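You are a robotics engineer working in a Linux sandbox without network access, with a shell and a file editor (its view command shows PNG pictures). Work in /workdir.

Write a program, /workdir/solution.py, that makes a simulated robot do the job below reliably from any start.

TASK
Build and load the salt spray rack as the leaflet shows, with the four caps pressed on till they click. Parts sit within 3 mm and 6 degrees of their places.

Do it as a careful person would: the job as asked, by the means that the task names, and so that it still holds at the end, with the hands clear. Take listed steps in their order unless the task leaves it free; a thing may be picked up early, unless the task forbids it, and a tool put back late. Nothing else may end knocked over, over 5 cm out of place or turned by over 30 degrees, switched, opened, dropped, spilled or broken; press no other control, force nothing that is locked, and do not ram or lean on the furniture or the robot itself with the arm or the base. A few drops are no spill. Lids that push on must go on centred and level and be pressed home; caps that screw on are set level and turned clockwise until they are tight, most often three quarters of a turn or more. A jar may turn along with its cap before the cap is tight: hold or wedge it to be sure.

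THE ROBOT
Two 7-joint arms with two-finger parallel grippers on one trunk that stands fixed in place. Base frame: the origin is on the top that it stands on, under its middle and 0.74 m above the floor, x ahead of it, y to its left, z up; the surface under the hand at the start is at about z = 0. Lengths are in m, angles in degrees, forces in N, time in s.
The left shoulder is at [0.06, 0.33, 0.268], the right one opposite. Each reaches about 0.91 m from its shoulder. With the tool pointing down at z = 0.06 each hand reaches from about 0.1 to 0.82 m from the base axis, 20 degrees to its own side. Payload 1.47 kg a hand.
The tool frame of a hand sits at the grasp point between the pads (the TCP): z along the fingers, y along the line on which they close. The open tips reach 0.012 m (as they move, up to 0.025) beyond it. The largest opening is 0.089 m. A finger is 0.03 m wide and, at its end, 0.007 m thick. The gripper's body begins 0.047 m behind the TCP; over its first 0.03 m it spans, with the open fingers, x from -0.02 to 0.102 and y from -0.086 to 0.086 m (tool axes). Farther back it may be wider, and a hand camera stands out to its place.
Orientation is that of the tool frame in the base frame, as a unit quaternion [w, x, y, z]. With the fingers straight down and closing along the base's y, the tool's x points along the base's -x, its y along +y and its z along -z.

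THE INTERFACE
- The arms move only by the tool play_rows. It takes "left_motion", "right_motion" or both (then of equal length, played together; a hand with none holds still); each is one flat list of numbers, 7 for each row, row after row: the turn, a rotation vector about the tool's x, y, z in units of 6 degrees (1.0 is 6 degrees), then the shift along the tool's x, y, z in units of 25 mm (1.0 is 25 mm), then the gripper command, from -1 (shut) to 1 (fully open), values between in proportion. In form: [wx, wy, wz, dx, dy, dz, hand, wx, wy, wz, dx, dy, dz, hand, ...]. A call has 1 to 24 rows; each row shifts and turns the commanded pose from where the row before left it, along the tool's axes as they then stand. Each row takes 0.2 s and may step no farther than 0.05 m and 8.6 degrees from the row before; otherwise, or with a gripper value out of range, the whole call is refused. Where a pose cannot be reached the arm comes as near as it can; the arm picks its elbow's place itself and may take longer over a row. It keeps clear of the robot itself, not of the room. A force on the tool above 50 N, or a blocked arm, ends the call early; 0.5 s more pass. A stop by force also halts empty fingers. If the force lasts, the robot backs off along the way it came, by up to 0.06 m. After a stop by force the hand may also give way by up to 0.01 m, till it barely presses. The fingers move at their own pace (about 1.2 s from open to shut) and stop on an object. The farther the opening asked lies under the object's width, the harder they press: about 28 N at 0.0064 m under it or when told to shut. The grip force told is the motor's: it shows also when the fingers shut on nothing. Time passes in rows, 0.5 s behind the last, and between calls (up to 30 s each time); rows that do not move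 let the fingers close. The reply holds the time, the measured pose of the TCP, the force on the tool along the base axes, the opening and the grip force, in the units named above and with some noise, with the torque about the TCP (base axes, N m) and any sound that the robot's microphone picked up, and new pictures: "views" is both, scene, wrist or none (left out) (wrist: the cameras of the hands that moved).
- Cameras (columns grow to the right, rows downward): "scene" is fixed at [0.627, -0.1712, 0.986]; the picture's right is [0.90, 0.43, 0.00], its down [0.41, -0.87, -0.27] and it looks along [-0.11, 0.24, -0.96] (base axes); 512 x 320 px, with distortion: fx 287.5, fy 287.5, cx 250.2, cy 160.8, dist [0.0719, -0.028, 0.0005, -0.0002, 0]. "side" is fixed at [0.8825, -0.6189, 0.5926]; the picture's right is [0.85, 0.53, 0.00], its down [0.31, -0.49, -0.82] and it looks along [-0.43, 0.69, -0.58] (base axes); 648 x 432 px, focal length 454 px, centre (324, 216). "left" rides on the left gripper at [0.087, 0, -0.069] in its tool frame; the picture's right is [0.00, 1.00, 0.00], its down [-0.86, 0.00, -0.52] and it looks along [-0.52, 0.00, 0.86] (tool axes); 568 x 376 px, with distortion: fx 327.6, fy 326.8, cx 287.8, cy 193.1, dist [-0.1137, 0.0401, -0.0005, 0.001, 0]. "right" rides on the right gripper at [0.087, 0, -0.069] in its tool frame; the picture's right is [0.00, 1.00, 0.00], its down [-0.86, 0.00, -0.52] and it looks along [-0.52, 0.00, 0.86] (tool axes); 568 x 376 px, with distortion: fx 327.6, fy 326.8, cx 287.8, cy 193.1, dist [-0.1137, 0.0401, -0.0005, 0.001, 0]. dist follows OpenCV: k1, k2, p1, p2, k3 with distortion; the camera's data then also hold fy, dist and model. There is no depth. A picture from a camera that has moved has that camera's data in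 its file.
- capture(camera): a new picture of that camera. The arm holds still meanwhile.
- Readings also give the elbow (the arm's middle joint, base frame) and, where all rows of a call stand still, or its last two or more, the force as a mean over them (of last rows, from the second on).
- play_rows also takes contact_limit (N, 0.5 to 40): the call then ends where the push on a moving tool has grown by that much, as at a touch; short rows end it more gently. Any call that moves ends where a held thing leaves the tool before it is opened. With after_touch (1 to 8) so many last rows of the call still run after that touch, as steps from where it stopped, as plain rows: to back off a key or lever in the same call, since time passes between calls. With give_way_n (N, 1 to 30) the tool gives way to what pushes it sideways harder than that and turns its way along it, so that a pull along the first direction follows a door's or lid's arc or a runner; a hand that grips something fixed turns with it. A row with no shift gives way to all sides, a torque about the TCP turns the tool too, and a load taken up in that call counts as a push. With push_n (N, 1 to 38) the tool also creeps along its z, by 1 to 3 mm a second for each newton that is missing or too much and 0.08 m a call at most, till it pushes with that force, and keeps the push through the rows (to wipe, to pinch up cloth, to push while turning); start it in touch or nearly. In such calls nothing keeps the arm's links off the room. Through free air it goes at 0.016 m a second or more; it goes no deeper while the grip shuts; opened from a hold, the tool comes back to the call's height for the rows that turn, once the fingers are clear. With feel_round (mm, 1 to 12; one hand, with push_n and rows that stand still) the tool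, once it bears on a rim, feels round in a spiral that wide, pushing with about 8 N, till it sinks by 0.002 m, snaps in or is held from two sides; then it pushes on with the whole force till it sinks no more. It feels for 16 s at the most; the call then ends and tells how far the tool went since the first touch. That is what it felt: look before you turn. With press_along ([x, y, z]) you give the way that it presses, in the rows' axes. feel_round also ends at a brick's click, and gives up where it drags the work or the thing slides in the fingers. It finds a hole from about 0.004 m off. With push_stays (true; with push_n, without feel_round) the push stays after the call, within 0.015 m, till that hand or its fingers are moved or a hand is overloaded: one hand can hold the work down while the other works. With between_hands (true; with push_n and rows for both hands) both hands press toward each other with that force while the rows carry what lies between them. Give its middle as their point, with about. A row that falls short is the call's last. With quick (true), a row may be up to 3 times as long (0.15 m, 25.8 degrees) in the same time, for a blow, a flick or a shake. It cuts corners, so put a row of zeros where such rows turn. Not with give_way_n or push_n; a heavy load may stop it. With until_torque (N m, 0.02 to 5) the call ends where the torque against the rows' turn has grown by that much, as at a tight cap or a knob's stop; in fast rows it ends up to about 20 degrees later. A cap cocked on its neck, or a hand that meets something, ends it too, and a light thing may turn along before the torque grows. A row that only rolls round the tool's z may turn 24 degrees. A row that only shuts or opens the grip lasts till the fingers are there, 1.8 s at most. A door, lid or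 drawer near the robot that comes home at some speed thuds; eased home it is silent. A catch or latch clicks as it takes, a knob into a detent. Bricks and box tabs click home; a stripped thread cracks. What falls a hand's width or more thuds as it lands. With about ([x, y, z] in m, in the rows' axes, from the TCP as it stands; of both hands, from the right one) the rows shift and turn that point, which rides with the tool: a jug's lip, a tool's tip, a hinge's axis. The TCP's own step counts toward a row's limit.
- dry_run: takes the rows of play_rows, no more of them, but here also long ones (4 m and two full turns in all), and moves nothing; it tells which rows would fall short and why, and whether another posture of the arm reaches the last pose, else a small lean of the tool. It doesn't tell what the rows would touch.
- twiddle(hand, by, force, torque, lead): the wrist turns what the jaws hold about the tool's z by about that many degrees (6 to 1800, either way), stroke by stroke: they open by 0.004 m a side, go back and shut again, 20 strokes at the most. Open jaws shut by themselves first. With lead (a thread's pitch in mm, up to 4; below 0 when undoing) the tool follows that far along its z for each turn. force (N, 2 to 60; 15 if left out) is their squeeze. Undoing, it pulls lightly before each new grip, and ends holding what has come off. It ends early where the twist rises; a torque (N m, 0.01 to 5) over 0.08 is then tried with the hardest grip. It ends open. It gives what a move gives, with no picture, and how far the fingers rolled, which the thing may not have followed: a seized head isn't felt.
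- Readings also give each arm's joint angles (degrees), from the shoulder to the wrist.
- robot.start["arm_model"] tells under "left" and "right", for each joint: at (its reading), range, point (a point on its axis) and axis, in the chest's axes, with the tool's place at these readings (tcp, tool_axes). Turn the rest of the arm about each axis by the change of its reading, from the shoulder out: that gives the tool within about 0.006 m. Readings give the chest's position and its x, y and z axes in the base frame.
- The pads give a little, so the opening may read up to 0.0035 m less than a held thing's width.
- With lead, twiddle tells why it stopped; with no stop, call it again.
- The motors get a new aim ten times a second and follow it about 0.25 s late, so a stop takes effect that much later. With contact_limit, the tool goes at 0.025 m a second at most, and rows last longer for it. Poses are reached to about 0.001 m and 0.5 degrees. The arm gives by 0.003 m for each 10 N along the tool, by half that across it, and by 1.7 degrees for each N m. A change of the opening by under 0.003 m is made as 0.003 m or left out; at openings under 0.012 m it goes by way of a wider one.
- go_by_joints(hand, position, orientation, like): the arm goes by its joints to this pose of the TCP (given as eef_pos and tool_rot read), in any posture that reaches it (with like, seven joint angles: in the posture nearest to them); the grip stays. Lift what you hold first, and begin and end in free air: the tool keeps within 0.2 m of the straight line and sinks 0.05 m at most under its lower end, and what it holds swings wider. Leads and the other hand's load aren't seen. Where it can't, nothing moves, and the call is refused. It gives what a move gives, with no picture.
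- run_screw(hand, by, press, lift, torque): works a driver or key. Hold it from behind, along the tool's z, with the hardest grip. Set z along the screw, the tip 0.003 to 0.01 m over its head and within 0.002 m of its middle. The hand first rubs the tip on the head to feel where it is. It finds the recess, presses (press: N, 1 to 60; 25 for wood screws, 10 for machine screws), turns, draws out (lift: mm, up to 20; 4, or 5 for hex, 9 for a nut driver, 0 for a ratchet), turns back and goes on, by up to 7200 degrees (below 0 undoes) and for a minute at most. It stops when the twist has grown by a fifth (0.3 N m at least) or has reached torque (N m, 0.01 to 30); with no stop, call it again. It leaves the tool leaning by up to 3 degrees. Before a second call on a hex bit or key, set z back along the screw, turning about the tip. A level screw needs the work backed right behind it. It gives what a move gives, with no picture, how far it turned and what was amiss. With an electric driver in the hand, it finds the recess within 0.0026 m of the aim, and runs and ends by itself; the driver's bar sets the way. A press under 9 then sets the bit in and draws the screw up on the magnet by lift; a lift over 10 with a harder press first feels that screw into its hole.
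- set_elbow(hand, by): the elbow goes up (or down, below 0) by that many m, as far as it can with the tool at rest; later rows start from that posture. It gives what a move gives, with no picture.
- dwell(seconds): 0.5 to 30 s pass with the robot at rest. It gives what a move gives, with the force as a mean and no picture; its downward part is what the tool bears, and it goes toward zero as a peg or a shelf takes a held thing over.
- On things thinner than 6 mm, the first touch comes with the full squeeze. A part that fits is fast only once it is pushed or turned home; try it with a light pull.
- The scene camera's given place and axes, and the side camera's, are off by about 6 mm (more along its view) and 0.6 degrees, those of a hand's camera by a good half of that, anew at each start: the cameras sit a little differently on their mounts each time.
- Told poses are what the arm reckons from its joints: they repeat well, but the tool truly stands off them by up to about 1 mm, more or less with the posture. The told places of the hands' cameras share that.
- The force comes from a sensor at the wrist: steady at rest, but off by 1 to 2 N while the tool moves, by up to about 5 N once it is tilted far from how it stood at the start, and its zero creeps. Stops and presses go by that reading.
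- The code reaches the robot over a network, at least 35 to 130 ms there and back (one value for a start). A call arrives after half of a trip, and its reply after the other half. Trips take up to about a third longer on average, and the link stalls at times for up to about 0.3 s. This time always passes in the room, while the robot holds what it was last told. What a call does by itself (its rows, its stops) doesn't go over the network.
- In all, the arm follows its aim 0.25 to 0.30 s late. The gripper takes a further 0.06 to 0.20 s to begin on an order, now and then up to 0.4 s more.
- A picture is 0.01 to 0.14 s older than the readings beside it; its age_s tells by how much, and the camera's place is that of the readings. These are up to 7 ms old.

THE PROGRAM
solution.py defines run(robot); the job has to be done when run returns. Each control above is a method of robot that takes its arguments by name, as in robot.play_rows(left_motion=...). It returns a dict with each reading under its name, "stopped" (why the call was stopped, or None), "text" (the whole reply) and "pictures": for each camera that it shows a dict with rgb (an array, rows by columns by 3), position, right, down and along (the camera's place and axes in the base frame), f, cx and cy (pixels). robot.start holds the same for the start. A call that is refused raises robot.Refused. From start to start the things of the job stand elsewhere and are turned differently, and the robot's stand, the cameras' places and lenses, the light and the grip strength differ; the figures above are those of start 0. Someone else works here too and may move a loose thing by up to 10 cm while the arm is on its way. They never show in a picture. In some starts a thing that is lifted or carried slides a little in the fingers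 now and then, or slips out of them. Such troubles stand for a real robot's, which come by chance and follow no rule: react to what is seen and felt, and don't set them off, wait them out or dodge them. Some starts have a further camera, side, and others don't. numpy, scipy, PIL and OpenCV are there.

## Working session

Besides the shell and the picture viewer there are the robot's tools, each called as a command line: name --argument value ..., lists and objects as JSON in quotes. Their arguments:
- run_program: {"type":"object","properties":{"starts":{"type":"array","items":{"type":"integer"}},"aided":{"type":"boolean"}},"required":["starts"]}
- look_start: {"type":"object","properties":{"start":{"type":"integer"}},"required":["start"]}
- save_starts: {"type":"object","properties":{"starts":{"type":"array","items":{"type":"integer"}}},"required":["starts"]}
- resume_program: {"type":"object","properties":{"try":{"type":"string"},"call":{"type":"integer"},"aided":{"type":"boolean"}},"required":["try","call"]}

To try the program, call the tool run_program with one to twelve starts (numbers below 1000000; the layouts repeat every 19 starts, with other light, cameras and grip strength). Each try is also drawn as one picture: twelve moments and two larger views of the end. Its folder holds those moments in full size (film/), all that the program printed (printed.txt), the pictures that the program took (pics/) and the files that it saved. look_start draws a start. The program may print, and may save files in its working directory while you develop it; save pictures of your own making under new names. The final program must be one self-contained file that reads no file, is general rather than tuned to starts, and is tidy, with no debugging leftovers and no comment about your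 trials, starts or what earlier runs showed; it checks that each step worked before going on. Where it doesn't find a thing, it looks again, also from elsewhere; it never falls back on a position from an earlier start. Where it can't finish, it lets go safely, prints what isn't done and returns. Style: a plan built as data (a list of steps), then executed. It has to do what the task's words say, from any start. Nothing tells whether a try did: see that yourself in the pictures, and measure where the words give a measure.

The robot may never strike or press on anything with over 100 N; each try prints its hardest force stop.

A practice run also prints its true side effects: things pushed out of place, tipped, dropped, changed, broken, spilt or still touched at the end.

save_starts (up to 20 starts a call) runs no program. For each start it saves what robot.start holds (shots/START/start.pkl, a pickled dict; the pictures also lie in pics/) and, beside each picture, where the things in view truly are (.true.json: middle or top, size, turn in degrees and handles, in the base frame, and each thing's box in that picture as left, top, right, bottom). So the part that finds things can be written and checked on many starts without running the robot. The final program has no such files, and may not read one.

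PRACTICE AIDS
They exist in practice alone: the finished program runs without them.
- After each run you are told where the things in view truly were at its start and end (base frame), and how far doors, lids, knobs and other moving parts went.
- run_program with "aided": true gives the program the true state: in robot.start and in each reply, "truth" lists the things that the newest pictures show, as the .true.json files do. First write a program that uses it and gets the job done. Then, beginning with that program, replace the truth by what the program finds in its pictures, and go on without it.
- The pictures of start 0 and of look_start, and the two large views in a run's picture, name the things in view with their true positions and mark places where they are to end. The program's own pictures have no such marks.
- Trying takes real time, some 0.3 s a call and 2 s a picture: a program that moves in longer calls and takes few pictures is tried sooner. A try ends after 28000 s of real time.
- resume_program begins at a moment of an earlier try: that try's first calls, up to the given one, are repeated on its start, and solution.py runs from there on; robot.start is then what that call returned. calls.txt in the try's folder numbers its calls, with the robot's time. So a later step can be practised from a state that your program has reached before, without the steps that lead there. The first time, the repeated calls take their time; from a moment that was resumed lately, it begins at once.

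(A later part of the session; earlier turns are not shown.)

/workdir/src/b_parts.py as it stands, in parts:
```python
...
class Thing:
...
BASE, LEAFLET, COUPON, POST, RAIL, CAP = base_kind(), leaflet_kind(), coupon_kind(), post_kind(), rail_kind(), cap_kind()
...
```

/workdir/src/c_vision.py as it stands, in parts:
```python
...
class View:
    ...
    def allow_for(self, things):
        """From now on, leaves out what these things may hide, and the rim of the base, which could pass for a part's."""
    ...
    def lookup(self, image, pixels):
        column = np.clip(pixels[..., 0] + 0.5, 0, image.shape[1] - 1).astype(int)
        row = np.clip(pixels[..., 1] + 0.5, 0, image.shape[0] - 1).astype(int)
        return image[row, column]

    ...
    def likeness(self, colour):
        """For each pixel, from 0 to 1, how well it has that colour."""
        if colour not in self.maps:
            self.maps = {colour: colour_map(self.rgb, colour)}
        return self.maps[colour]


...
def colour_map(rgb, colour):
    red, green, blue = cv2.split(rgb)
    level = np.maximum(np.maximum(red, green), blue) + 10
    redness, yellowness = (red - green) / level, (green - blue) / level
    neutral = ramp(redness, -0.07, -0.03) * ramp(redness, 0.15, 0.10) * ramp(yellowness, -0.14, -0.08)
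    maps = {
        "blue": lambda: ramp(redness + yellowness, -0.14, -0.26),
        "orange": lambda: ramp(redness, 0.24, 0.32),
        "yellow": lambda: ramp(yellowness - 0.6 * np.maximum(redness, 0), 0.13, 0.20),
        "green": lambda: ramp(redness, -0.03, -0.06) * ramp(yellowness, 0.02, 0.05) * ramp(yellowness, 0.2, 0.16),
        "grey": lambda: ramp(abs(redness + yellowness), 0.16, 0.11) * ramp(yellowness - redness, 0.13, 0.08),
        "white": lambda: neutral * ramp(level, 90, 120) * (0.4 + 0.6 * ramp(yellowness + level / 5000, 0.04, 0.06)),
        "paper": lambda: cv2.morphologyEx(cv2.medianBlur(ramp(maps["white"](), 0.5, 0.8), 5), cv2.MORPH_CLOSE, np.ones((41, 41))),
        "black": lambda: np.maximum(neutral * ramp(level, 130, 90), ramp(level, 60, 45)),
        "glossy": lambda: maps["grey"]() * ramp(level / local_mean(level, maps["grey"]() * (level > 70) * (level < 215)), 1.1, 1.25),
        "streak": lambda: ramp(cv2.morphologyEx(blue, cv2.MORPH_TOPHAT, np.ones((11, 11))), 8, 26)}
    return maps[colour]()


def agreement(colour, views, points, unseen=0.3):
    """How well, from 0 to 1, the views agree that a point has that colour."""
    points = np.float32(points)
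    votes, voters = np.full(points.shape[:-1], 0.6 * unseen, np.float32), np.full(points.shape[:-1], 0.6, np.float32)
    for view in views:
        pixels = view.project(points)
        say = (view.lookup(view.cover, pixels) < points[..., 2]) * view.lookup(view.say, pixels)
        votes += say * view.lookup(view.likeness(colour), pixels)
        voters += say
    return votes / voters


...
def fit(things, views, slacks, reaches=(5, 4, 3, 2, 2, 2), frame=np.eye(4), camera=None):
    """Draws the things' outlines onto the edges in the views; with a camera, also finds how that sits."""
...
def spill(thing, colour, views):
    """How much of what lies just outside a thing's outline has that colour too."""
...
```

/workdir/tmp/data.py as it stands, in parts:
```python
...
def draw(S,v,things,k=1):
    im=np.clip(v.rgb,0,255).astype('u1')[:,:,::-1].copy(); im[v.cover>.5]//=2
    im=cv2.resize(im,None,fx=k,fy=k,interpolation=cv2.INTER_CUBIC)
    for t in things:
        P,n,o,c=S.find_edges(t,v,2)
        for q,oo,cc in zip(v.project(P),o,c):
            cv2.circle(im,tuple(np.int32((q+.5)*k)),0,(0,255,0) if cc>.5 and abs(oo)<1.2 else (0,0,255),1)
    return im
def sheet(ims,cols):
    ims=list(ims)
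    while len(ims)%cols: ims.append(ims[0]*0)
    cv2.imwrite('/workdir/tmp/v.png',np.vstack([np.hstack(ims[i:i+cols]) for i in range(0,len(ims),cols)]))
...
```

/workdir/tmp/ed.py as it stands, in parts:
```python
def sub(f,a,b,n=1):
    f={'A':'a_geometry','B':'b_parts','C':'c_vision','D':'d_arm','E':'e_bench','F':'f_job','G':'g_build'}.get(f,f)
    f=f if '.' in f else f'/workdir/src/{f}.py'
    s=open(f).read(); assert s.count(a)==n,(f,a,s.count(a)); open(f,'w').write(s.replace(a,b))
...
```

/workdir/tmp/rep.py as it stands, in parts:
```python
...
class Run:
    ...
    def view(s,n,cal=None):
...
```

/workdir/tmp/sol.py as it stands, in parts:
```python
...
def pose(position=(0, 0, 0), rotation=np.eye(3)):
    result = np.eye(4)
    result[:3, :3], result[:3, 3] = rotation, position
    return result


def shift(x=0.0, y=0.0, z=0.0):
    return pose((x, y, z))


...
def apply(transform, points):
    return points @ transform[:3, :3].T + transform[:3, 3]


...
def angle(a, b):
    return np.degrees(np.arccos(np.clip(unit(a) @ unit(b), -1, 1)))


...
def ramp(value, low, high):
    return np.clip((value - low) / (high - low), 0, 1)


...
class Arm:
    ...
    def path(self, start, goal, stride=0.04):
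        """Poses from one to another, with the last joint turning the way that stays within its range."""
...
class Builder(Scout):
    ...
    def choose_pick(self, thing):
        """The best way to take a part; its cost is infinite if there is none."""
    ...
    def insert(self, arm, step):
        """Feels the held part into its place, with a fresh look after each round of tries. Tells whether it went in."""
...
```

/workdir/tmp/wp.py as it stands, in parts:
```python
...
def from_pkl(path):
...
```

```bash
cd /workdir && sed -n 196,240p src/b_parts.py; sed -n 1,78p src/c_vision.py; cat dev.py; cat build.sh; cat tmp/t34.py tmp/wp.py tmp/rep.py
```

```text
def bolt_kind(colour, tint, least):
    solids = [rod(0.016, -0.030, 0.020), rod(0.0277, 0.020, 0.030, sides=6)]
    rests = [Rest(shift(z=0.030), 60, colour, solids), Rest(shift(z=0.030) @ UPSIDE_DOWN, 60, colour, solids),
             Rest(shift(z=0.0102) @ turn(Y, 85) @ turn(Z, 30), 360, colour, solids)]
    holds = [*grasps("top", 0.025 * Z, -Z, Y, 0.024, 60, [0.007]),
             *grasps("foot", -0.015 * Z, Z, Y, 0.016, 30, [0.010]),
             *grasps("foot", -0.007 * Z, X, Y, 0.016, 15, [0.005, 0.003]),
             *grasps("spare", 0 * Z, X, Z, 0.060, 30, [0.004, -0.002])]
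    hole = Kind("hole", NOT_BLUE, [rod(0.0175, 0.020, 0.020)])
    return Kind(colour + " bolt", tint, solids, rests, [], holds, 60, 0.050, hole, tumbles(solids, colour, range(10, 180, 20)), least)


BASE, LEAFLET, COUPON, POST, RAIL, CAP = base_kind(), leaflet_kind(), coupon_kind(), post_kind(), rail_kind(), cap_kind()
BLACK_BOLT, YELLOW_BOLT = bolt_kind("black", DARK, 0.42), bolt_kind("yellow", YELLOW, 0.25)
MAT = Kind("board", GREEN, [slab(0.290, 0.720, 0, MAT_TOP)])


# ---------------------------------------------------------------------- plan

@dataclass(frozen=True)
class Step:
    """A part and the place of its middle, measured from the middle of the base's top."""
    text: str
    kind: Kind
    place: tuple


def where_on_rack(x, y):
    return f"{'near' if x < 0 else 'far'} {'right' if y < 0 else 'left'}"


PLAN = [
    Step("coupon into the slot", COUPON, (0, 0, 0.035)),
    *(Step(f"{where_on_rack(x, y)} post into the base", POST, (x, y, 0.034)) for x, y in POST_HOLES),
    Step("near rail onto its posts", RAIL, (-0.045, 0, 0.065)),
    Step("far rail onto its posts", RAIL, (0.045, 0, 0.065)),
    *(Step(f"{where_on_rack(x, y)} cap pressed on", CAP, (x, y, 0.0785)) for x, y in POST_HOLES),
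    Step("black bolt into the near rail", BLACK_BOLT, (-0.045, -0.045, 0.050)),
    Step("yellow bolt into the near rail", YELLOW_BOLT, (-0.045, 0.045, 0.050)),
    Step("yellow bolt into the far rail", YELLOW_BOLT, (0.045, -0.045, 0.050)),
    Step("black bolt into the far rail", BLACK_BOLT, (0.045, 0.045, 0.050)),
]


# -------------------------------------------------------------------- vision

def camera_pose(picture):
    return pose(picture["position"], np.array([picture[axis] for axis in ("right", "down", "along")]).T)


class Camera:
    """What is known about a hand camera beyond what the robot tells."""

    def __init__(self):
        self.error = np.zeros(6)
        self.gains = np.ones(3, np.float32)


class View:
    """One picture of a hand camera."""

    def __init__(self, picture, camera, mount, opening):
        self.camera, self.lens = camera, picture
        self.told = camera_pose(picture)
        self.tool = self.told @ inv(mount)
        self.raw = cv2.GaussianBlur(np.asarray(picture["rgb"], np.float32), (0, 0), 0.7)
        self.say = 1 - 0.85 * ramp(self.raw.max(2), 243, 251)      # glare tells little about a colour
        self.update()
        self.cover = np.ones(self.raw.shape[:2], np.float32)
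        self.cover[3:-3, 3:-3] = -1
        for solid in fingers(opening):
            self.paint(apply(self.tool, solid.vertices), 1)
        self.bare = self.cover.copy()

    def update(self):
        self.place()
        self.rgb = self.raw * self.camera.gains
        self.maps = {}

    def place(self):
        self.pose = nudged(self.told, self.camera.error)
        self.inverse = inv(self.pose)

    def flatten(self, points):
        """Points as tangents off the camera's axis, with their depths."""
        local = apply(self.inverse.astype(points.dtype), points)
        depth = np.maximum(local[..., 2], 0.005)
        return local[..., :2] / depth[..., None], depth

    def pixels(self, flat):
        k1, k2, p1, p2, _ = map(float, self.lens["dist"])
        x, y = flat[..., 0], flat[..., 1]
        r2 = np.minimum(x * x + y * y, 2)
        radial = 1 + (k1 + k2 * r2) * r2
        u = x * radial + 2 * p1 * x * y + p2 * (r2 + 2 * x * x)
        v = y * radial + 2 * p2 * x * y + p1 * (r2 + 2 * y * y)
        return np.stack([self.lens["f"] * u + self.lens["cx"], self.lens["fy"] * v + self.lens["cy"]], -1)

    def project(self, points):
        return self.pixels(self.flatten(points)[0])

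    def paint(self, corners, height, filled=True):
        """Notes that all below that height is hidden where the picture shows this solid, or just its rim."""
        if len(corners) <= 8:
            corners = np.vstack([np.linspace(a, b, 8) for a, b in combinations(corners, 2)])
        hull = cv2.convexHull(np.int32(np.clip(self.project(corners), -2000, 2000)))
        cv2.polylines(self.cover, [hull], True, height, 5)
        if filled:
            cv2.fillConvexPoly(self.cover, hull, height)

    def allow_for(self, things):
        """From now on, leaves out what these things may hide, and the rim of the base, which could pass for a part's."""
        solids = [apply(thing.pose, solid.vertices) for thing in things for solid in thing.kind.solids]
        self.cover = np.full_like(self.bare, -1)
        for corners in sorted(solids, key=lambda corners: corners[:, 2].max()):
            self.paint(corners, corners[:, 2].max() - 0.002)
        for base in (thing for thing in things if thing.kind is BASE):
            plate = apply(base.pose, BASE.solids[0].vertices)
            self.paint(plate[plate[:, 2] > base.position[2]], plate[:, 2].max() + 0.006, filled=False)
        self.cover = np.maximum(self.cover, self.bare)



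# ---- DEV logging (not part of the final program)
import time as _time, traceback as _tb, json as _json
np.set_printoptions(precision=1, suppress=True, linewidth=250)
_S = {'log': None, 'rd': None, 'calls': 0, 'pics': 0, 'depth': 0, 'events': []}
def _log(*a):
    if _S['log'] is None: _S['log'] = open('log.txt', 'w')
    print(f"{_S['calls']:4d}", ' ' * _S['depth'], *a, file=_S['log'], flush=True)
def _f(x):
    if isinstance(x, Thing): return f"{x.kind.name}{x.position * 1e3} t{angle(x.axis, Z):.0f} s{x.score:.2f}"
    if isinstance(x, Arm): return x.name
    if isinstance(x, Step): return x.text
    if isinstance(x, Kind): return x.name
    if isinstance(x, np.ndarray) and x.shape == (4, 4): return f"P{x[:3, 3] * 1e3}"
    if isinstance(x, np.ndarray) and x.shape == (3,): return f"{x * 1e3}"
    if isinstance(x, Grasp): return f"{x.role}/{x.lean}"
    if isinstance(x, View): return f"v{x.n}"
    if isinstance(x, (list, tuple)): return '[' + ', '.join(_f(y) for y in x[:5]) + ']' if not (x and isinstance(x[0], (int, float)) and len(x) > 4) else ''
    if isinstance(x, (float, np.floating)): return f"{x:.4g}"
    return '' if callable(x) or x is None else str(x)[:90]
def _wrap(cls, name, after=None):
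    orig = getattr(cls, name)
    def w(self, *a, **k):
        _log('>', name, *[_f(x) for x in a]); _S['depth'] += 1
        try:
            r = orig(self, *a, **k)
        except Trouble as e:
            _S['depth'] -= 1
            if not hasattr(e, 'logged'): e.logged = 1; _log('!!', name, e); _S['events'].append(f"{_S['calls']}:{str(e)[:44]}")
            raise
        _S['depth'] -= 1
        extra = after(self, *a) if after else ''
        if r is not None or extra: _log('<', name, _f(r), extra)
        return r
    setattr(cls, name, w)
for _n in ('survey', 'hunt', 'attempt', 'take', 'set_down', 'hand_over', 'insert', 'press', 'press_home', 'verify', 'inspect', 'mend', 'aim', 'find_rack', 'feel_in', 'lower'): _wrap(Builder, _n)
_wrap(Builder, 'calibrate', lambda s, a, v: f"{a.camera.error[:3] * 1e3} {np.round(np.degrees(a.camera.error[3:]), 2).tolist()} {_f(s.bench.base)}")
_wrap(Builder, 'examine', lambda s, t: _f(t))
def _after(cls, name, fn):
    orig = getattr(cls, name)
    def w(self, *a, **k):
        r = orig(self, *a, **k); m = fn(self, r, *a, **k)
        if m: _log(name, m)
        return r
    setattr(cls, name, w)
_after(Builder, 'find_fixture', lambda s, r, *a: _f(r))
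_after(Builder, 'sight', lambda s, r, step, v: f"{step.text} {_f(v)} {_f(r[0])} off {(r[0].position - s.bench.seat(step)[:3, 3]) * 1e3}")
_after(Builder, 'travel', lambda s, r, arm, goal, alone=True: '' if r else f"NO WAY {arm.name} {_f(goal)}")
_after(Builder, 'close_on', lambda s, r, arm, t, g: f"{r} {arm.name} {_f(g)} w{arm.opening * 1e3:.1f} F{arm.read('grasp_force')} off{difference(arm.measured, t.pose @ g.pose)[:3] * 1e3} tw{arm.twist(arm.at):.0f}")
_after(Bench, 'adopt', lambda s, r, kind, *a: ' | '.join(_f(t) for t in s.loose if t.kind is kind) or kind.name + ' none')
_after(Bench, 'chart_mat', lambda s, r, v: f"{_f(s.mat)} clutter {len(s.clutter)}")
_after(Bench, 'track', lambda s, r, t, v, slack, reaches=0, frame=np.eye(4): f"{t.kind.name} {_f(v)} d{frame[:3, :3].T @ (r.position - t.position) * 1e3} r{np.degrees(frame[:3, :3].T @ t.pose[:3, :3] @ difference(t.pose, r.pose)[3:])} s{r.score:.2f}")
_after(Arm, 'hone', lambda s, r, goal: f"{(s.measured - goal)[:3, 3] * 1e3} {np.degrees(difference(goal, s.measured)[3:])}")
_look = Arm.look
def _look2(self):
    v = _look(self); v.n = _S['calls']; _S['pics'] += 1
    _json.dump({'error': self.camera.error.tolist(), 'gains': self.camera.gains.tolist(), 'mount': self.mount.tolist(), 'opening': self.opening,
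                'held': self.held and [self.held.kind.name, self.held.pose.tolist()],
                'things': [[t.kind.name, t.pose.tolist()] for t in _S['b'].bench.things]}, open(f"state_{v.n:03d}.json", 'w'))
    return v
Arm.look = _look2
_init = Builder.__init__
def _init2(self, robot): _init(self, robot); _S['b'] = self
Builder.__init__ = _init2
class _Robot:
    def __init__(self, r): self._r = r; self.start = r.start; self.Refused = r.Refused
    def __getattr__(self, n):
        def call(**k):
            _S['calls'] += 1
            try: r = getattr(self._r, n)(**k)
            except self.Refused as e: _log('REFUSED', n, e); raise
            h = 'left' if 'left_motion' in k else 'right'
            if n == 'dry_run' and 'fall short' in r['text']: _log('dry', r['text'][:230].replace('\n', ' '))
            if n == 'play_rows' and (r['stopped'] or 'contact_limit' in k or r.get('heard') or np.abs(r[h + '_ft_force']).max() > 6):
                _log('  .', h[0], np.array(r[h + '_eef_pos']) * 1e3, 'F', r[h + '_ft_force'], 'w', r[h + '_opening'], r.get('heard') or '', (r['stopped'] or '')[:50])
            if n == 'set_elbow': _log('set_elbow', k['hand'])
            if 't' in r: _S['t'] = r['t']
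            if n == 'capture' and r.get('truth'):
                T = r['truth']['things'] if isinstance(r['truth'], dict) else r['truth']
                _S['truths'] = (_S.get('truths', []) + [T])[-3:]
                _S['truth'] = {(t['name'], *np.round(t['centre'], 2)): t for T in _S['truths'] for t in T if 'centre' in t}
            return r
        return call
_run = run
def run(robot):
    t0 = _time.time()
    try: _run(_Robot(robot))
    except _Enough: print("enough")
    except Exception: _log(_tb.format_exc()); print(_tb.format_exc()[-600:])
    print(f"calls {_S['calls']} pics {_S['pics']} t {_S.get('t')} real {_time.time() - t0:.0f}", _S['events'][:12])
_after(Builder, 'choose_pick', lambda s, r, t: t in s.bench.loose and _S['depth'] > 1 and r.arm and f"{r.cost:.1f} {r.arm.name} {_f(r.grasp)} c{r.grasp.cost:.1f} w{r.grasp.width * 1e3:.0f} open{r.opening * 1e3:.0f} way{np.round(r.way, 1)}")
_after(Bench, 'likenesses', lambda s, r, kind, views, area, count, *w, **k: not w and k and _f(views) + ' ' + _f(r[:3]) + ' TRUTH ' + _said(s, r, kind))
_after(Bench, 'carry_rack', lambda s, r, m: f"{_f(s.base)} by {(s.base.position - apply(inv(m), s.base.position)) * 1e3} yaw {np.degrees(rotation_vector(s.base.pose))[2]:.2f}")


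# ---- saved states, resuming and injected drops
import pickle as _pk
_K = {k.name: k for k in (BASE, LEAFLET, COUPON, POST, RAIL, CAP, BLACK_BOLT, YELLOW_BOLT)}
def _dump(b):
    B = b.bench; T = lambda t: (t.kind.name, t.pose, t.score, bool(t.looks), t.fallen)
    return dict(base=T(B.base), leaflet=T(B.leaflet), loose=[T(t) for t in B.loose], built=[PLAN.index(s) for s in B.built],
                mat=(np.ptp(B.mat.kind.vertices, axis=0)[:2], B.mat.pose), clutter=B.clutter, at_first=B.at_first, pressed=[PLAN.index(s) for s in b.pressed],
                arms=[(a.camera.error, a.camera.gains, a.mount, a.shoulder, a.asked) for a in b.arms], active=b.arms.index(b.active))
def _restore(b, d):
    B = b.bench; T = lambda t: Thing(_K[t[0]], t[1], t[2], COUPON.rests[0].looks if t[3] else None, t[4:] == (True,))
    B.base, B.leaflet, B.loose, B.clutter = T(d['base']), T(d['leaflet']), [T(t) for t in d['loose']], d['clutter']
    B.built = {PLAN[i]: Thing(PLAN[i].kind, B.seat(PLAN[i])) for i in d['built']}
    B.mat = Thing(MAT, d['mat'][1] @ turn(Z, 90 * (d['mat'][0][0] > d['mat'][0][1]))); b.pressed = {PLAN[i] for i in d['pressed']}
    for a, s in zip(b.arms, d['arms']): a.camera.error, a.camera.gains, a.mount, a.shoulder, a.asked = s
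    b.active = b.arms[d['active']]; B.at_first = d.get('at_first', B.cloud())
_advance = Builder.advance
class _Enough(Exception): pass
def _advance2(self):
    if not any(a.held for a in self.arms): _pk.dump(_dump(self), open(f"b_{_S['calls']:04d}.pkl", 'wb'))
    if len(self.undone) <= globals().get('UNTIL', -1): raise _Enough()
    return _advance(self)
Builder.advance = _advance2
if 'RESUME' in globals():
    def _survey(self, offset): _restore(self, _pk.load(open(RESUME, 'rb')))
    Builder.survey = _survey
    _rinit = _Robot.__init__
    def _rinit2(self, r):
        _rinit(self, r); self.start = {**_pk.load(open('/workdir/shots/0/start.pkl', 'rb')), **{k: v for k, v in r.start.items() if k != 'pictures'}}
        _S['calls'] = CALL
    _Robot.__init__ = _rinit2
# DROPS = {plan index: chance}: the fingers are opened at a random row of the first carry for that step
if 'DROPS' in globals():
    import random as _random, os as _os
    _rng = _random.Random(globals().get('SEED', _os.getcwd()))
    _take = Builder.take
    def _take2(self, thing):
        _S['drop'] = None
        arm = _take(self, thing); step = self.undone[0]
        if _rng.random() < DROPS.pop(PLAN.index(step), 0) and arm.grasp.role == 'top':
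            _S['drop'] = [arm, _rng.randint(*globals().get('ROWS', (0, 9)))]
        return arm
    Builder.take = _take2
    _rows = Arm.rows
    _play = Arm.play
    def _play2(self, poses, **options):
        d = _S.get('drop')
        if not (d and d[0] is self and self.held) or options: return _play(self, poses, **options)
        if d[1] >= len(poses): d[1] -= len(poses); return _play(self, poses, **options)
        _S['drop'] = None
        m = self.rows(poses[:24]); key = next(iter(m))
        for i in range(d[1], len(m[key]) // 7): m[key][7 * i + 6] = 2 * (self.grasp.width + 0.008) / WIDEST - 1
        self.readings.update(self.robot.play_rows(**m, views='none')); self.at = self.measured
        _log('INJECTED DROP', self.held.kind.name, _f((poses[d[1]] @ self.held.pose)[:3, 3]))
        raise Dropped('injected ' + self.held.kind.name)
    Arm.play = _play2
def _truth(kind):
    word = {'black bolt': 'black', 'yellow bolt': 'yellow', 'post': 'rack post'}.get(kind.name, kind.name)
    return [t for t in _S.get('truth', {}).values() if word in t['name']]
def _said(s, r, kind, *a):
    return ' | '.join(f"{np.array(t['centre']) * 1e3} t{t.get('tilt', 0)}" for t in _truth(kind)
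                      if not any(norm(x.position - t['centre']) < 0.005 for x in s.things if x.kind is kind))

#!/bin/sh
# ./build.sh            dev build into solution.py ;  ./build.sh dev 'PY'  with extra python settings (RESUME, CALL, UNTIL, DROPS)
# ./build.sh final      clean solution.py ;  ./build.sh x  only tmp/sol.py
cd /workdir && cat src/[a-z]_*.py > tmp/sol.py
if [ "$1" = final ]; then cp tmp/sol.py solution.py; elif [ -z "$1" ] || [ "$1" = dev ]; then (cat tmp/sol.py; echo; echo "$2"; cat dev.py) > solution.py; fi
from wp import *
import time
def test(kind,run,pk,groups,truth,reach=0.14):
    R=Run(run); b=from_pkl(R.d+'/'+pk); B=b.bench
    for ns in groups:
        vs=[R.view(n) for n in ns]
        B.loose=[t for t in B.loose if t.score>0.45 and np.linalg.norm(t.position*1e3-truth)>15]
        t0=time.time()
        f=B.likenesses(kind,vs,S.around(np.array(truth)/1e3,reach),4,fallen=True)
        print(run,ns[:3],len(ns),f'{time.time()-t0:.0f}s',[f"{np.round(t.position*1e3)} t{S.angle(t.axis,S.Z):.0f} s{t.score:.2f}" for t in f[:3]],'truth',truth)
def groups(run,lo,hi):
    ns=[n for n in sorted(Run(run).files) if lo<n<=hi]; return [g for g in (ns[:3],ns[3:6]) if g]
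if __name__=='__main__':
    test(S.POST,'021_start155','b_0241.pkl',groups('021_start155',167,227),(352,-120,82))
    test(S.POST,'021_start164','b_0677.pkl',groups('021_start164',656,677),(415,-123,41))
    test(S.POST,'021_start152','b_0375.pkl',groups('021_start152',337,362),(486,-140,21))
    test(S.COUPON,'019_start142','b_0143.pkl',groups('019_start142',86,143),(398,94,20))
    test(S.COUPON,'019_start139','b_0095.pkl',groups('019_start139',85,111),(421,269,21))
    test(S.BLACK_BOLT,'019_start151','b_0646.pkl',groups('019_start151',613,637),(320,167,18))
    test(S.RAIL,'019_start133',sorted(glob.glob('../runs/019_start133/b_04*'))[0].split('/')[-1],groups('019_start133',367,400),(461,67,39))
"""builder from a saved state"""
from rep import *
def from_pkl(path):
    d=pickle.load(open(path,'rb')); st=pickle.load(open('/workdir/shots/0/start.pkl','rb'))
    class Rob: start=st
    b=S.Builder(Rob); B=b.bench; T=lambda t:S.Thing(KINDS[t[0]],t[1],t[2],S.COUPON.rests[0].looks if t[3] else None,t[4:]==(True,))
    B.base,B.leaflet,B.loose,B.clutter=T(d['base']),T(d['leaflet']),[T(t) for t in d['loose']],d['clutter']
    B.built={S.PLAN[i]:S.Thing(S.PLAN[i].kind,B.seat(S.PLAN[i])) for i in d['built']}
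    B.mat=S.Thing(S.MAT,d['mat'][1]); B.at_first=d['at_first']
    for a,s in zip(b.arms,d['arms']): a.camera.error,a.camera.gains,a.mount,a.shoulder,a.asked=s
    return b
"""Replay of a run's pictures: R=Run('runs/008_start57'); v=R.view(67)"""
import sys; sys.path.insert(0,'/workdir/tmp')
from geo import *
import os,re
import sol as S
np.set_printoptions(precision=1,suppress=True,linewidth=200)
KINDS={k.name:k for k in (S.BASE,S.LEAFLET,S.COUPON,S.POST,S.RAIL,S.CAP,S.BLACK_BOLT,S.YELLOW_BOLT)}
class Run:
    def __init__(s,d):
        if not os.path.isdir(d): d=sorted(glob.glob(f'/workdir/runs/*{d}*'))[-1]
        s.d=d; s.start=int(re.search(r'start(\d+)',d).group(1))
        st=sorted(glob.glob(d+'/state_*.json'),key=lambda f:int(re.findall(r'\d+',f)[-1]))
        pics=sorted([f for f in glob.glob(d+'/pics/*.png') if not os.path.basename(f).startswith('000') and ('left' in f or 'right' in f)],key=lambda f:int(os.path.basename(f).split('_')[0]))
        pics=pics[len(pics)-len(st):]
        s.files={int(re.findall(r'\d+',a)[-1]):(a,b) for a,b in zip(st,pics)}
    def state(s,n): return json.load(open(s.files[n][0]))
    def view(s,n,cal=None):
        m=s.state(n); p=load(s.files[n][1]); c=S.Camera()
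        if cal is not None:
            hand='left' if 'left' in s.files[n][1] else 'right'
            m2=s.state([k for k in s.files if hand in s.files[k][1]][-1]); m['error'],m['gains']=m2['error'],m2['gains']
        c.error=np.array(m['error']); c.gains=np.float32(m['gains'])
        v=S.View(p,c,np.array(m['mount']),m['opening']); v.n=n; v.m=m; v.hand='left' if 'left' in s.files[n][1] else 'right'
        v.things=[S.Thing(KINDS[k],np.array(P)) for k,P in m['things']]
        v.held=m['held'] and S.Thing(KINDS[m['held'][0]],v.tool@np.array(m['held'][1]))
        return v
def draw(v,things,k=1,crop=None,label=None):
    im=np.clip(v.rgb,0,255).astype('u1')[:,:,::-1].copy()
    im=cv2.resize(im,None,fx=k,fy=k,interpolation=cv2.INTER_CUBIC)
    for t in things:
        P,n,o,c=S.find_edges(t,v,2)
        for q,oo,cc in zip(v.project(P),o,c):
            cv2.circle(im,tuple(np.int32((q+.5)*k)),0,(0,255,0) if cc>.5 and abs(oo)<1.2 else (0,0,255),1)
    if crop is not None:
        c,w,h=crop; q=np.int32(v.project(np.array(c,float))*k)
        im=cv2.copyMakeBorder(im,h,h,w,w,0); q=np.int32(np.clip(q,0,(568*k,376*k))); im=im[q[1]+h//2:q[1]+h//2+h,q[0]+w//2:q[0]+w//2+w].copy()
    cv2.putText(im,label or str(v.n),(3,14),0,.5,(0,0,255),1)
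    return im
def sheet(ims,cols):
    ims=list(ims)
    while len(ims)%cols: ims.append(ims[0]*0)
    cv2.imwrite('/workdir/tmp/v.png',np.vstack([np.hstack(ims[i:i+cols]) for i in range(0,len(ims),cols)]))
if __name__=='__main__':
    R=Run(sys.argv[1]); cols=int(sys.argv[2]); k=float(sys.argv[3]); out=[]
    for n in sys.argv[4:]:
        v=R.view(int(n)); out.append(draw(v,[t for t in v.things if t.kind is not S.LEAFLET]+([v.held] if v.held else []),k))
    sheet(out,cols)
```

```bash
cd /workdir && cat tmp/ed.py && python - <<'E'
import sys; sys.path.insert(0,'tmp')
from ed import *
sub('C','''        say = (view.lookup(view.cover, pixels) < points[..., 2]) * view.lookup(view.say, pixels)
''','''        say = (view.lookup(view.cover, pixels) < points[..., 2]) * (1 if colour == "white" else view.lookup(view.say, pixels))
''')
E
./build.sh x && cd tmp && OMP_NUM_THREADS=1 python t34.py
```

```text
def sub(f,a,b,n=1):
    f={'A':'a_geometry','B':'b_parts','C':'c_vision','D':'d_arm','E':'e_bench','F':'f_job','G':'g_build'}.get(f,f)
    f=f if '.' in f else f'/workdir/src/{f}.py'
    s=open(f).read(); assert s.count(a)==n,(f,a,s.count(a)); open(f,'w').write(s.replace(a,b))
def between(f,a,b,new):
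    f={'A':'a_geometry','B':'b_parts','C':'c_vision','D':'d_arm','E':'e_bench','F':'f_job','G':'g_build'}.get(f,f)
    f=f if '.' in f else f'/workdir/src/{f}.py'
    s=open(f).read(); assert s.count(a)==1,(f,a,s.count(a)); i=s.index(a); j=s.index(b,i+1) if b else len(s); open(f,'w').write(s[:i]+new+s[j:])
021_start155 [171, 176, 179] 3 3s ['[ 333. -258.   39.] t124 s0.45', '[ 344. -226.   21.] t126 s0.39', '[ 375. -230.  119.] t96 s0.36'] truth (352, -120, 82)
021_start155 [183, 186, 190] 3 4s ['[ 366. -267.   44.] t134 s0.57', '[ 361. -211.   44.] t131 s0.36', '[ 351. -120.   82.] t0 s0.31'] truth (352, -120, 82)
021_start164 [660, 663, 667] 3 4s ['[ 414. -123.   41.] t121 s0.95', '[414. -17.  86.] t153 s0.27', '[438. -30.  44.] t90 s0.11'] truth (415, -123, 41)
021_start164 [670, 674, 677] 3 5s ['[ 415. -123.   41.] t121 s0.99', '[ 438. -262.   51.] t137 s0.38'] truth (415, -123, 41)
021_start152 [343, 346, 352] 3 1s ['[ 486. -140.   21.] t90 s0.81'] truth (486, -140, 21)
021_start152 [355, 358, 362] 3 0s ['[ 486. -139.   21.] t90 s0.83', '[ 487. -115.   46.] t90 s0.13'] truth (486, -140, 21)
019_start142 [90, 95, 98] 3 1s ['[398.  93.  22.] t92 s1.00', '[518. 183.  45.] t0 s0.31', '[345. 169.  45.] t0 s0.14'] truth (398, 94, 20)
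019_start142 [102, 105, 109] 3 3s ['[399.  94.  21.] t91 s0.91', '[294. 207.  32.] t5 s0.28', '[358. -36.  69.] t0 s0.13'] truth (398, 94, 20)
019_start139 [89, 92, 95] 3 3s ['[421. 268.  21.] t73 s0.85', '[284. 244.  35.] t0 s0.20', '[357. 406.  35.] t0 s0.19'] truth (421, 269, 21)
019_start139 [99, 105, 110] 3 3s ['[419. 267.  17.] t98 s0.64', '[313. 246.  35.] t0 s0.30', '[358. 333.  35.] t0 s0.03'] truth (421, 269, 21)
019_start151 [617, 622, 625] 3 3s ['[419. 122.  23.] t126 s0.54', '[392. 115.  67.] t112 s0.40', '[421. 184.  29.] t126 s0.39'] truth (320, 167, 18)
019_start151 [629, 632, 637] 3 3s ['[320. 169.  16.] t92 s0.82', '[413. 187.  30.] t134 s0.44', '[333. 296. 104.] t96 s0.38'] truth (320, 167, 18)
019_start133 [371, 374, 378] 3 0s ['[461.  66.  39.] t0 s0.89'] truth (461, 67, 39)
019_start133 [382, 386, 389] 3 0s ['[461.  66.  39.] t0 s0.94', '[606.  -1.  29.] t76 s0.82'] truth (461, 67, 39)
```

```bash
cd /workdir/tmp && cat > t35.py <<'E'
from wp import *
R=Run('021_start155'); b=from_pkl(R.d+'/b_0241.pkl'); B=b.bench
B.loose=[t for t in B.loose if t.score>0.45 and np.linalg.norm(t.position*1e3-(352,-120,82))>15]
ims=[]
for ns in ((171,176,179),(183,186,190)):
    vs=[R.view(n) for n in ns]
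    for v in vs: v.allow_for(B.things)
    rest=S.POST.rests[0]
    t=S.Thing(S.POST,S.shift(.352,-.120,.082)); S.fit([t],vs,S.RESTING,np.linspace(6,2,7))
    ins=S.agreement('white',vs,S.apply(t.pose@S.inv(rest.pose),rest.inside)).mean()
    print(t.position*1e3,t.score,ins,S.spill(t,'white',vs),[round(float(S.spill(t,'white',[v])),2) for v in vs])
    for v in vs:
        ims.append(draw(v,[t],3,(t.position,300,300)))
        m=v.likeness('white'); rgb=v.rgb; v.rgb=np.dstack([m*255]*3); ims.append(draw(v,[],3,(t.position,300,300))); v.rgb=rgb
sheet(ims,4)
E
OMP_NUM_THREADS=1 python t35.py
```

```text
[ 351.1 -120.    82.2] 0.7575757575757576 0.5860347 0.43143652446854575 [0.42, 0.38, 0.44]
[ 351.  -120.    82.1] 0.8273216126457094 0.69177675 0.4280283013243734 [0.4, 0.39, 0.45]
```

View /workdir/tmp/v.png

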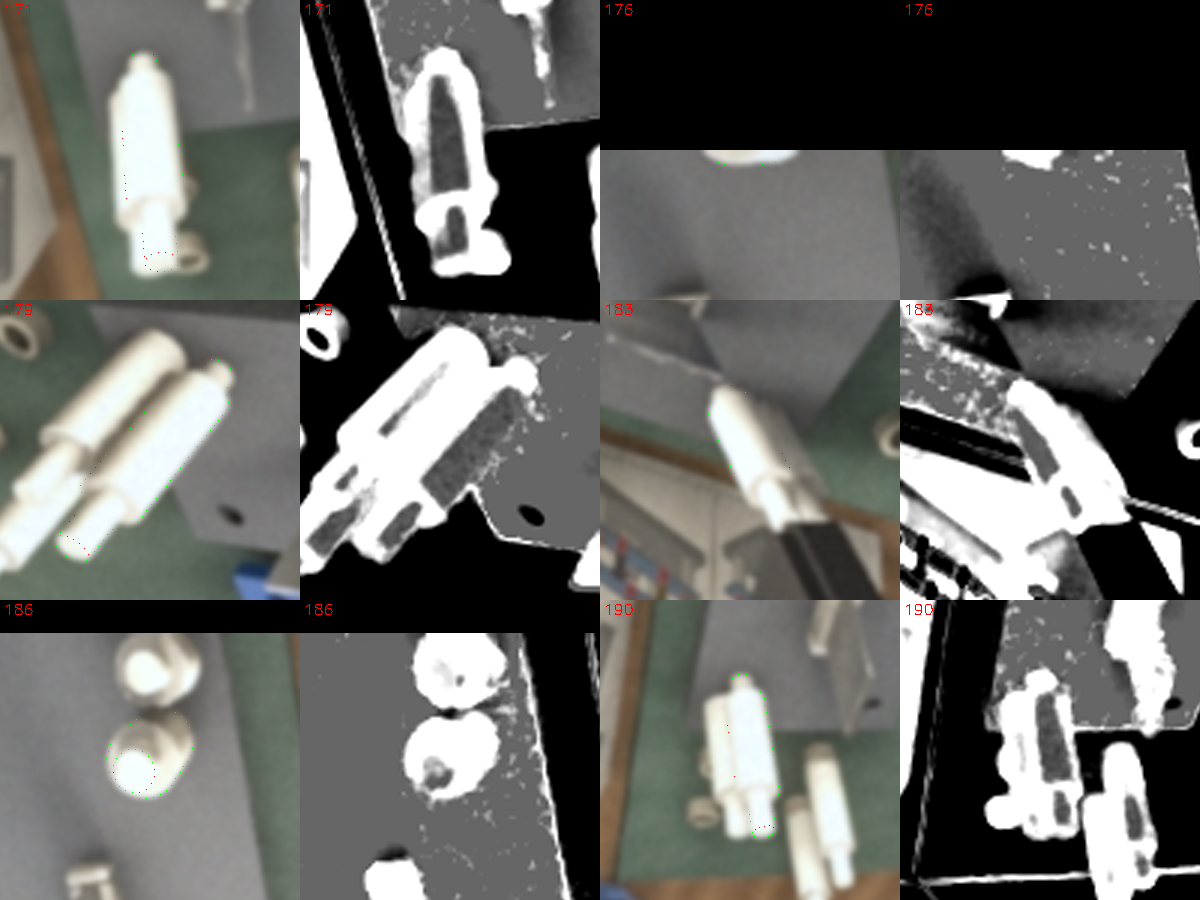

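```bash
cd /workdir && python - <<'E'
import sys; sys.path.insert(0,'tmp')
from ed import *
sub('C','''        "white": lambda: neutral * ramp(level, 90, 120) * (0.4 + 0.6 * ramp(yellowness + level / 5000, 0.04, 0.06)),
        "paper": lambda: cv2.morphologyEx(cv2.medianBlur(ramp(maps["white"](), 0.5, 0.8), 5), cv2.MORPH_CLOSE, np.ones((41, 41))),
''','''        "ivory": lambda: neutral * ramp(level, 90, 120) * (0.4 + 0.6 * ramp(yellowness + level / 5000, 0.04, 0.06)),
        "white": lambda: np.maximum(maps["ivory"](), ramp(rgb.min(2), 215, 235)),
        "paper": lambda: cv2.morphologyEx(cv2.medianBlur(ramp(maps["ivory"](), 0.5, 0.8), 5), cv2.MORPH_CLOSE, np.ones((41, 41))),
''')
E
./build.sh x && cd tmp && OMP_NUM_THREADS=1 python t35.py && OMP_NUM_THREADS=1 python t34.py | head -6; cat replay.py | head -60; ls /workdir/runs | tail -30
```

```text
[ 351.1 -120.    82.2] 0.7575757575757576 0.7897336 0.4343206561385439 [0.42, 0.38, 0.45]
[ 351.  -120.    82.1] 0.8273216126457094 0.82640916 0.4287230184784642 [0.4, 0.39, 0.46]
021_start155 [171, 176, 179] 3 4s ['[ 333. -258.   39.] t124 s0.45', '[ 344. -226.   21.] t126 s0.39', '[ 355. -123.   80.] t11 s0.38'] truth (352, -120, 82)
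021_start155 [183, 186, 190] 3 4s ['[ 351. -120.   82.] t0 s0.60', '[ 365. -264.   45.] t135 s0.60', '[ 351. -237.    7.] t140 s0.47'] truth (352, -120, 82)
021_start164 [660, 663, 667] 3 4s ['[ 414. -123.   41.] t121 s0.95', '[414. -17.  86.] t153 s0.27', '[438. -30.  44.] t90 s0.11'] truth (415, -123, 41)
021_start164 [670, 674, 677] 3 4s ['[ 415. -123.   41.] t121 s0.99', '[ 438. -262.   51.] t137 s0.38'] truth (415, -123, 41)
021_start152 [343, 346, 352] 3 1s ['[ 486. -140.   21.] t90 s0.81'] truth (486, -140, 21)
021_start152 [355, 358, 362] 3 0s ['[ 486. -139.   21.] t90 s0.83', '[ 487. -115.   46.] t90 s0.13'] truth (486, -140, 21)
"""Offline survey of a recorded run -> builder with calibrated cameras"""
from rep import *
def surveyed(R,full=True):
    st=pickle.load(open(f'/workdir/shots/{R.start%19}/start.pkl','rb'))
    class Rob: start=st
    b=S.Builder(Rob); queue=sorted(R.files)
    def look(arm):
        n=queue.pop(0); m=R.state(n); assert arm.name in R.files[n][1]
        v=S.View(load(R.files[n][1]),arm.camera,np.array(m['mount']),m['opening']); v.n=n; return v
    b.travel=lambda *a,**k: True
    for a in b.arms: a.look=lambda a=a: look(a)
    if not full:
        ad=b.bench.adopt; b.bench.adopt=lambda k,*a: ad(k,*a) if k is S.RAIL else None
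    b.survey(0)
    def view(n):
        v=R.view(n); v.camera=b.arms[v.hand=='left'].camera; v.update(); return v
    b.view=view
    return b
def origin(R):
    c=[t for t in truth(R.start%19) if 'coupon' in t['name']][0]['centre']; return np.array([c[0]+.045,c[1]-.3,0])
def err(R,t):
    T=[u for u in truth(R.start%19) if t.kind.name.split()[0] in u['name'] and not (t.kind is S.POST and 'cap' in u['name'])]
    u=min(T,key=lambda u:np.linalg.norm(t.position-u['centre'])); return (t.position-u['centre'])*1e3
if __name__=='__main__':
    for d in sys.argv[1:]:
        import time; t0=time.time(); R=Run(d); b=surveyed(R)
        print(d,(b.bench.base.position-origin(R))*1e3,*[f"{a.camera.error[:3]*1e3}{np.degrees(a.camera.error[3:]).round(2).tolist()}" for a in b.arms])
        print("  ",len(b.bench.loose),*[f"{t.kind.name[:3]}{t.score:.2f}"+(f"X{t.position*1e3}" if np.linalg.norm(err(R,t))>4 else "") for t in b.bench.loose],"%.0fs"%(time.time()-t0))
017_start107
017_start108
017_start109
017_start111
017_start112
017_start96
017_start97
017_start99
018_start116
018_start118
018_start119
018_start124
018_start128
018_start130
019_start133
019_start139
019_start142
019_start144
019_start148
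019_start151
020_start142
021_start152
021_start155
021_start158
021_start161
021_start164
021_start167
022_start152
023_start142
024_start142
```

```bash
cd /workdir/tmp && grep -n "ivory" sol.py | head; (OMP_NUM_THREADS=1 python replay.py 019_start133 019_start139 019_start142 019_start144 019_start148 019_start151 > r1.txt 2>&1 &) ; OMP_NUM_THREADS=1 python replay.py 021_start152 021_start155 021_start158 021_start161 021_start164 021_start167 > r2.txt 2>&1; sleep 15; cat r1.txt r2.txt
```

```text
497:        "ivory": lambda: neutral * ramp(level, 90, 120) * (0.4 + 0.6 * ramp(yellowness + level / 5000, 0.04, 0.06)),
498:        "white": lambda: np.maximum(maps["ivory"](), ramp(rgb.min(2), 215, 235)),
499:        "paper": lambda: cv2.morphologyEx(cv2.medianBlur(ramp(maps["ivory"](), 0.5, 0.8), 5), cv2.MORPH_CLOSE, np.ones((41, 41))),
019_start133 [-0.  -0.5 22. ] [-3.1  0.3  1. ][0.01, 0.18, -0.02] [-1.2 -3.2  0.8][-0.16, 0.05, 0.04]
   15 rai0.95 rai0.89 pos0.83 pos0.80 pos0.76 pos0.75 yel0.76 yel0.56 bla0.83 bla0.82 cap1.00 cap1.00 cap1.00 cap1.00 cou0.92 36s
019_start139 [ 0.2  0.1 22. ] [ 3.   2.5 -2.5][-0.06, -0.19, 0.12] [0.8 1.  0.4][0.1, -0.03, -0.1]
   15 rai0.96 rai0.89 pos0.83 pos0.83 pos0.79 pos0.77 yel0.75 yel0.49 bla0.91 bla0.89 cap1.00 cap1.00 cap1.00 cap0.94 cou0.94 35s
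019_start142 [ 0.6 -0.3 22. ] [ 3.  -1.2  1.3][-0.29, -0.08, 0.11] [-1.8  4.7 -8. ][0.05, 0.01, -0.09]
   15 rai0.85 rai0.81 pos0.85 pos0.78 pos0.76 pos0.73 yel0.80 yel0.47 bla0.88 bla0.76 cap1.00 cap0.94 cap0.85 cap0.81 cou0.92 38s
019_start144 [ 1.6  0.4 22. ] [-1.2  4.4 -5.1][0.27, -0.14, -0.24] [1.4 1.1 0.9][0.11, 0.08, -0.1]
   15 rai0.89 rai0.81 pos0.70 pos0.68 pos0.66 pos0.64 yel0.79 yel0.47 bla0.84 bla0.82 cap0.94 cap0.87 cap0.86 cap0.85 cou0.96 39s
019_start148 [ 0.3  1.3 22. ] [-2.1 -3.5  1.4][-0.08, -0.06, 0.31] [-1.4 -3.3  1.3][-0.05, 0.08, -0.03]
   15 rai0.94 rai0.88 pos0.82 pos0.78 pos0.75 pos0.74 yel0.64 yel0.44 bla0.85 bla0.80 cap1.00 cap0.97 cap0.96 cap0.95 cou0.92 39s
019_start151 [-0.2  0.3 22. ] [-1.4  4.3  0.3][0.13, 0.13, 0.33] [ 0.5 -3.3 -1.6][0.24, 0.23, -0.26]
   15 rai0.92 rai0.90 pos0.84 pos0.79 pos0.77 pos0.75 yel0.79 yel0.74 bla0.75 bla0.71 cap1.00 cap0.99 cap0.99 cap0.86 cou0.95 41s
021_start152 [-0.4  0.6 22. ] [-0.1  0.6  3. ][0.15, 0.28, 0.27] [1.2 2.6 8.1][0.17, -0.1, 0.19]
   15 rai0.94 rai0.87 pos0.83 pos0.83 pos0.82 pos0.76 yel0.81 yel0.69 bla0.96 bla0.91 cap1.00 cap1.00 cap1.00 cap0.90 cou0.95 35s
021_start155 [-0.4  0.1 22. ] [-1.8 -2.8  3.1][-0.05, -0.49, -0.07] [ 3.4  3.4 -1.1][-0.13, -0.28, -0.24]
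   15 rai0.94 rai0.88 pos0.81 pos0.78 pos0.73 pos0.72 yel0.74 yel0.36 bla0.83 bla0.66 cap0.94 cap0.92 cap0.87 cap0.82 cou0.89 36s
021_start158 [-0.2  0.2 22. ] [ 0.9  1.2 -0.4][-0.08, 0.09, 0.16] [ 0.4 -0.4  2.1][0.27, 0.06, 0.16]
   15 rai0.97 rai0.91 pos0.84 pos0.83 pos0.79 pos0.77 yel0.77 yel0.40 bla0.86 bla0.84 cap1.00 cap1.00 cap1.00 cap0.97 cou0.94 39s
021_start161 [ 0.6  0.6 22. ] [-0.6 -2.7  0.3][-0.08, 0.06, -0.1] [-0.7 -1.7  0. ][0.1, -0.15, -0.0]
   15 rai0.89 rai0.84 pos0.80 pos0.78 pos0.72 pos0.72 yel0.79 yel0.37 bla0.76 bla0.75 cap1.00 cap0.96 cap0.95 cap0.93 cou0.93 41s
021_start164 [ 0.1  0.5 22. ] [ 0.8  0.7 -3.7][-0.27, -0.0, -0.34] [0.9 1.1 5.1][0.05, -0.1, -0.29]
   15 rai0.92 rai0.85 pos0.87 pos0.87 pos0.78 pos0.77 yel0.83 yel0.51 bla0.85 bla0.74 cap1.00 cap1.00 cap0.99 cap0.67 cou0.95 39s
021_start167 [-0.2 -0.1 22. ] [ 1.4 -0.7 -1.4][-0.13, 0.24, -0.11] [ 0.3 -1.8 -1.5][-0.11, -0.06, 0.03]
   15 rai0.96 rai0.88 pos0.91 pos0.91 pos0.80 pos0.80 yel0.82 yel0.54 bla0.97 bla0.81 cap1.00 cap0.99 cap0.97 cap0.95 cou0.94 41s
```

```bash
cd /workdir/tmp && cat > t36.py <<'E'
from wp import *
import time
def show(b,t,label=''):
    t0=time.time(); p=b.choose_pick(t)
    if not p.arm: print('   ',label,t.kind.name,np.round(t.position*1e3),'NONE',f'{time.time()-t0:.1f}s'); return p
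    tool=t.pose@p.grasp.pose
    print('   ',label,t.kind.name,np.round(t.position*1e3),f't{S.angle(t.axis,S.Z):.0f}',f'cost {p.cost:.1f}',p.arm.name,p.grasp.role,p.grasp.lean,f'w{p.grasp.width*1e3:.0f} open{p.opening*1e3:.0f} tilt{S.angle(tool[:3,2],-S.Z):.0f}',np.round(p.way,1),f'{time.time()-t0:.1f}s')
    return p
if __name__=='__main__':
    for run in sys.argv[1:]:
        R=Run(run); b=from_pkl(sorted(glob.glob(R.d+'/b_*.pkl'))[0]); out=[]; t0=time.time()
        for t in b.bench.loose:
            p=b.choose_pick(t); out.append(f"{t.kind.name[:3]}:{p.cost:.1f}{p.grasp.role[0] if p.arm else 'X'}{'' if not p.arm or p.way[2]>.6 else 'S'}")
        print(run,R.start%19,*out,f'{time.time()-t0:.0f}s')
E
OMP_NUM_THREADS=1 python t36.py 019_start133 019_start139 019_start142 019_start144 019_start148 019_start151 021_start155 021_start158 021_start161 021_start164 021_start167 018_start116 018_start118 018_start119 018_start124 018_start128 018_start130 017_start107 017_start108 017_start109 017_start111 017_start112
```

```text
Traceback (most recent call last):
  File "/workdir/tmp/t36.py", line 13, in <module>
    p=b.choose_pick(t); out.append(f"{t.kind.name[:3]}:{p.cost:.1f}{p.grasp.role[0] if p.arm else 'X'}{'' if not p.arm or p.way[2]>.6 else 'S'}")
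  File "/workdir/tmp/sol.py", line 1359, in choose_pick
    for (way, detour), (spare, narrow) in product(self.approaches(thing, grasp, close), ((0.016, 0), (0.008, 0.6))):
                                          ~~~~~~~^^^^^^^^^^^^^^^^^^^^^^^^^^^^^^^^^^^^^^^^^^^^^^^^^^^^^^^^^^^^^^^^^^
  File "/workdir/tmp/sol.py", line 1339, in approaches
    for way, cost in [(Z, 0)] + [(unit(backward) + 0.3 * Z, 1.5)] * (norm(backward) > 0.35):
                                ~~~~~~~~~~~~~~~~~~~~~~~~~~~~~~~~~~^~~~~~~~~~~~~~~~~~~~~~~~~
TypeError: can't multiply sequence by non-int of type 'numpy.bool'
```

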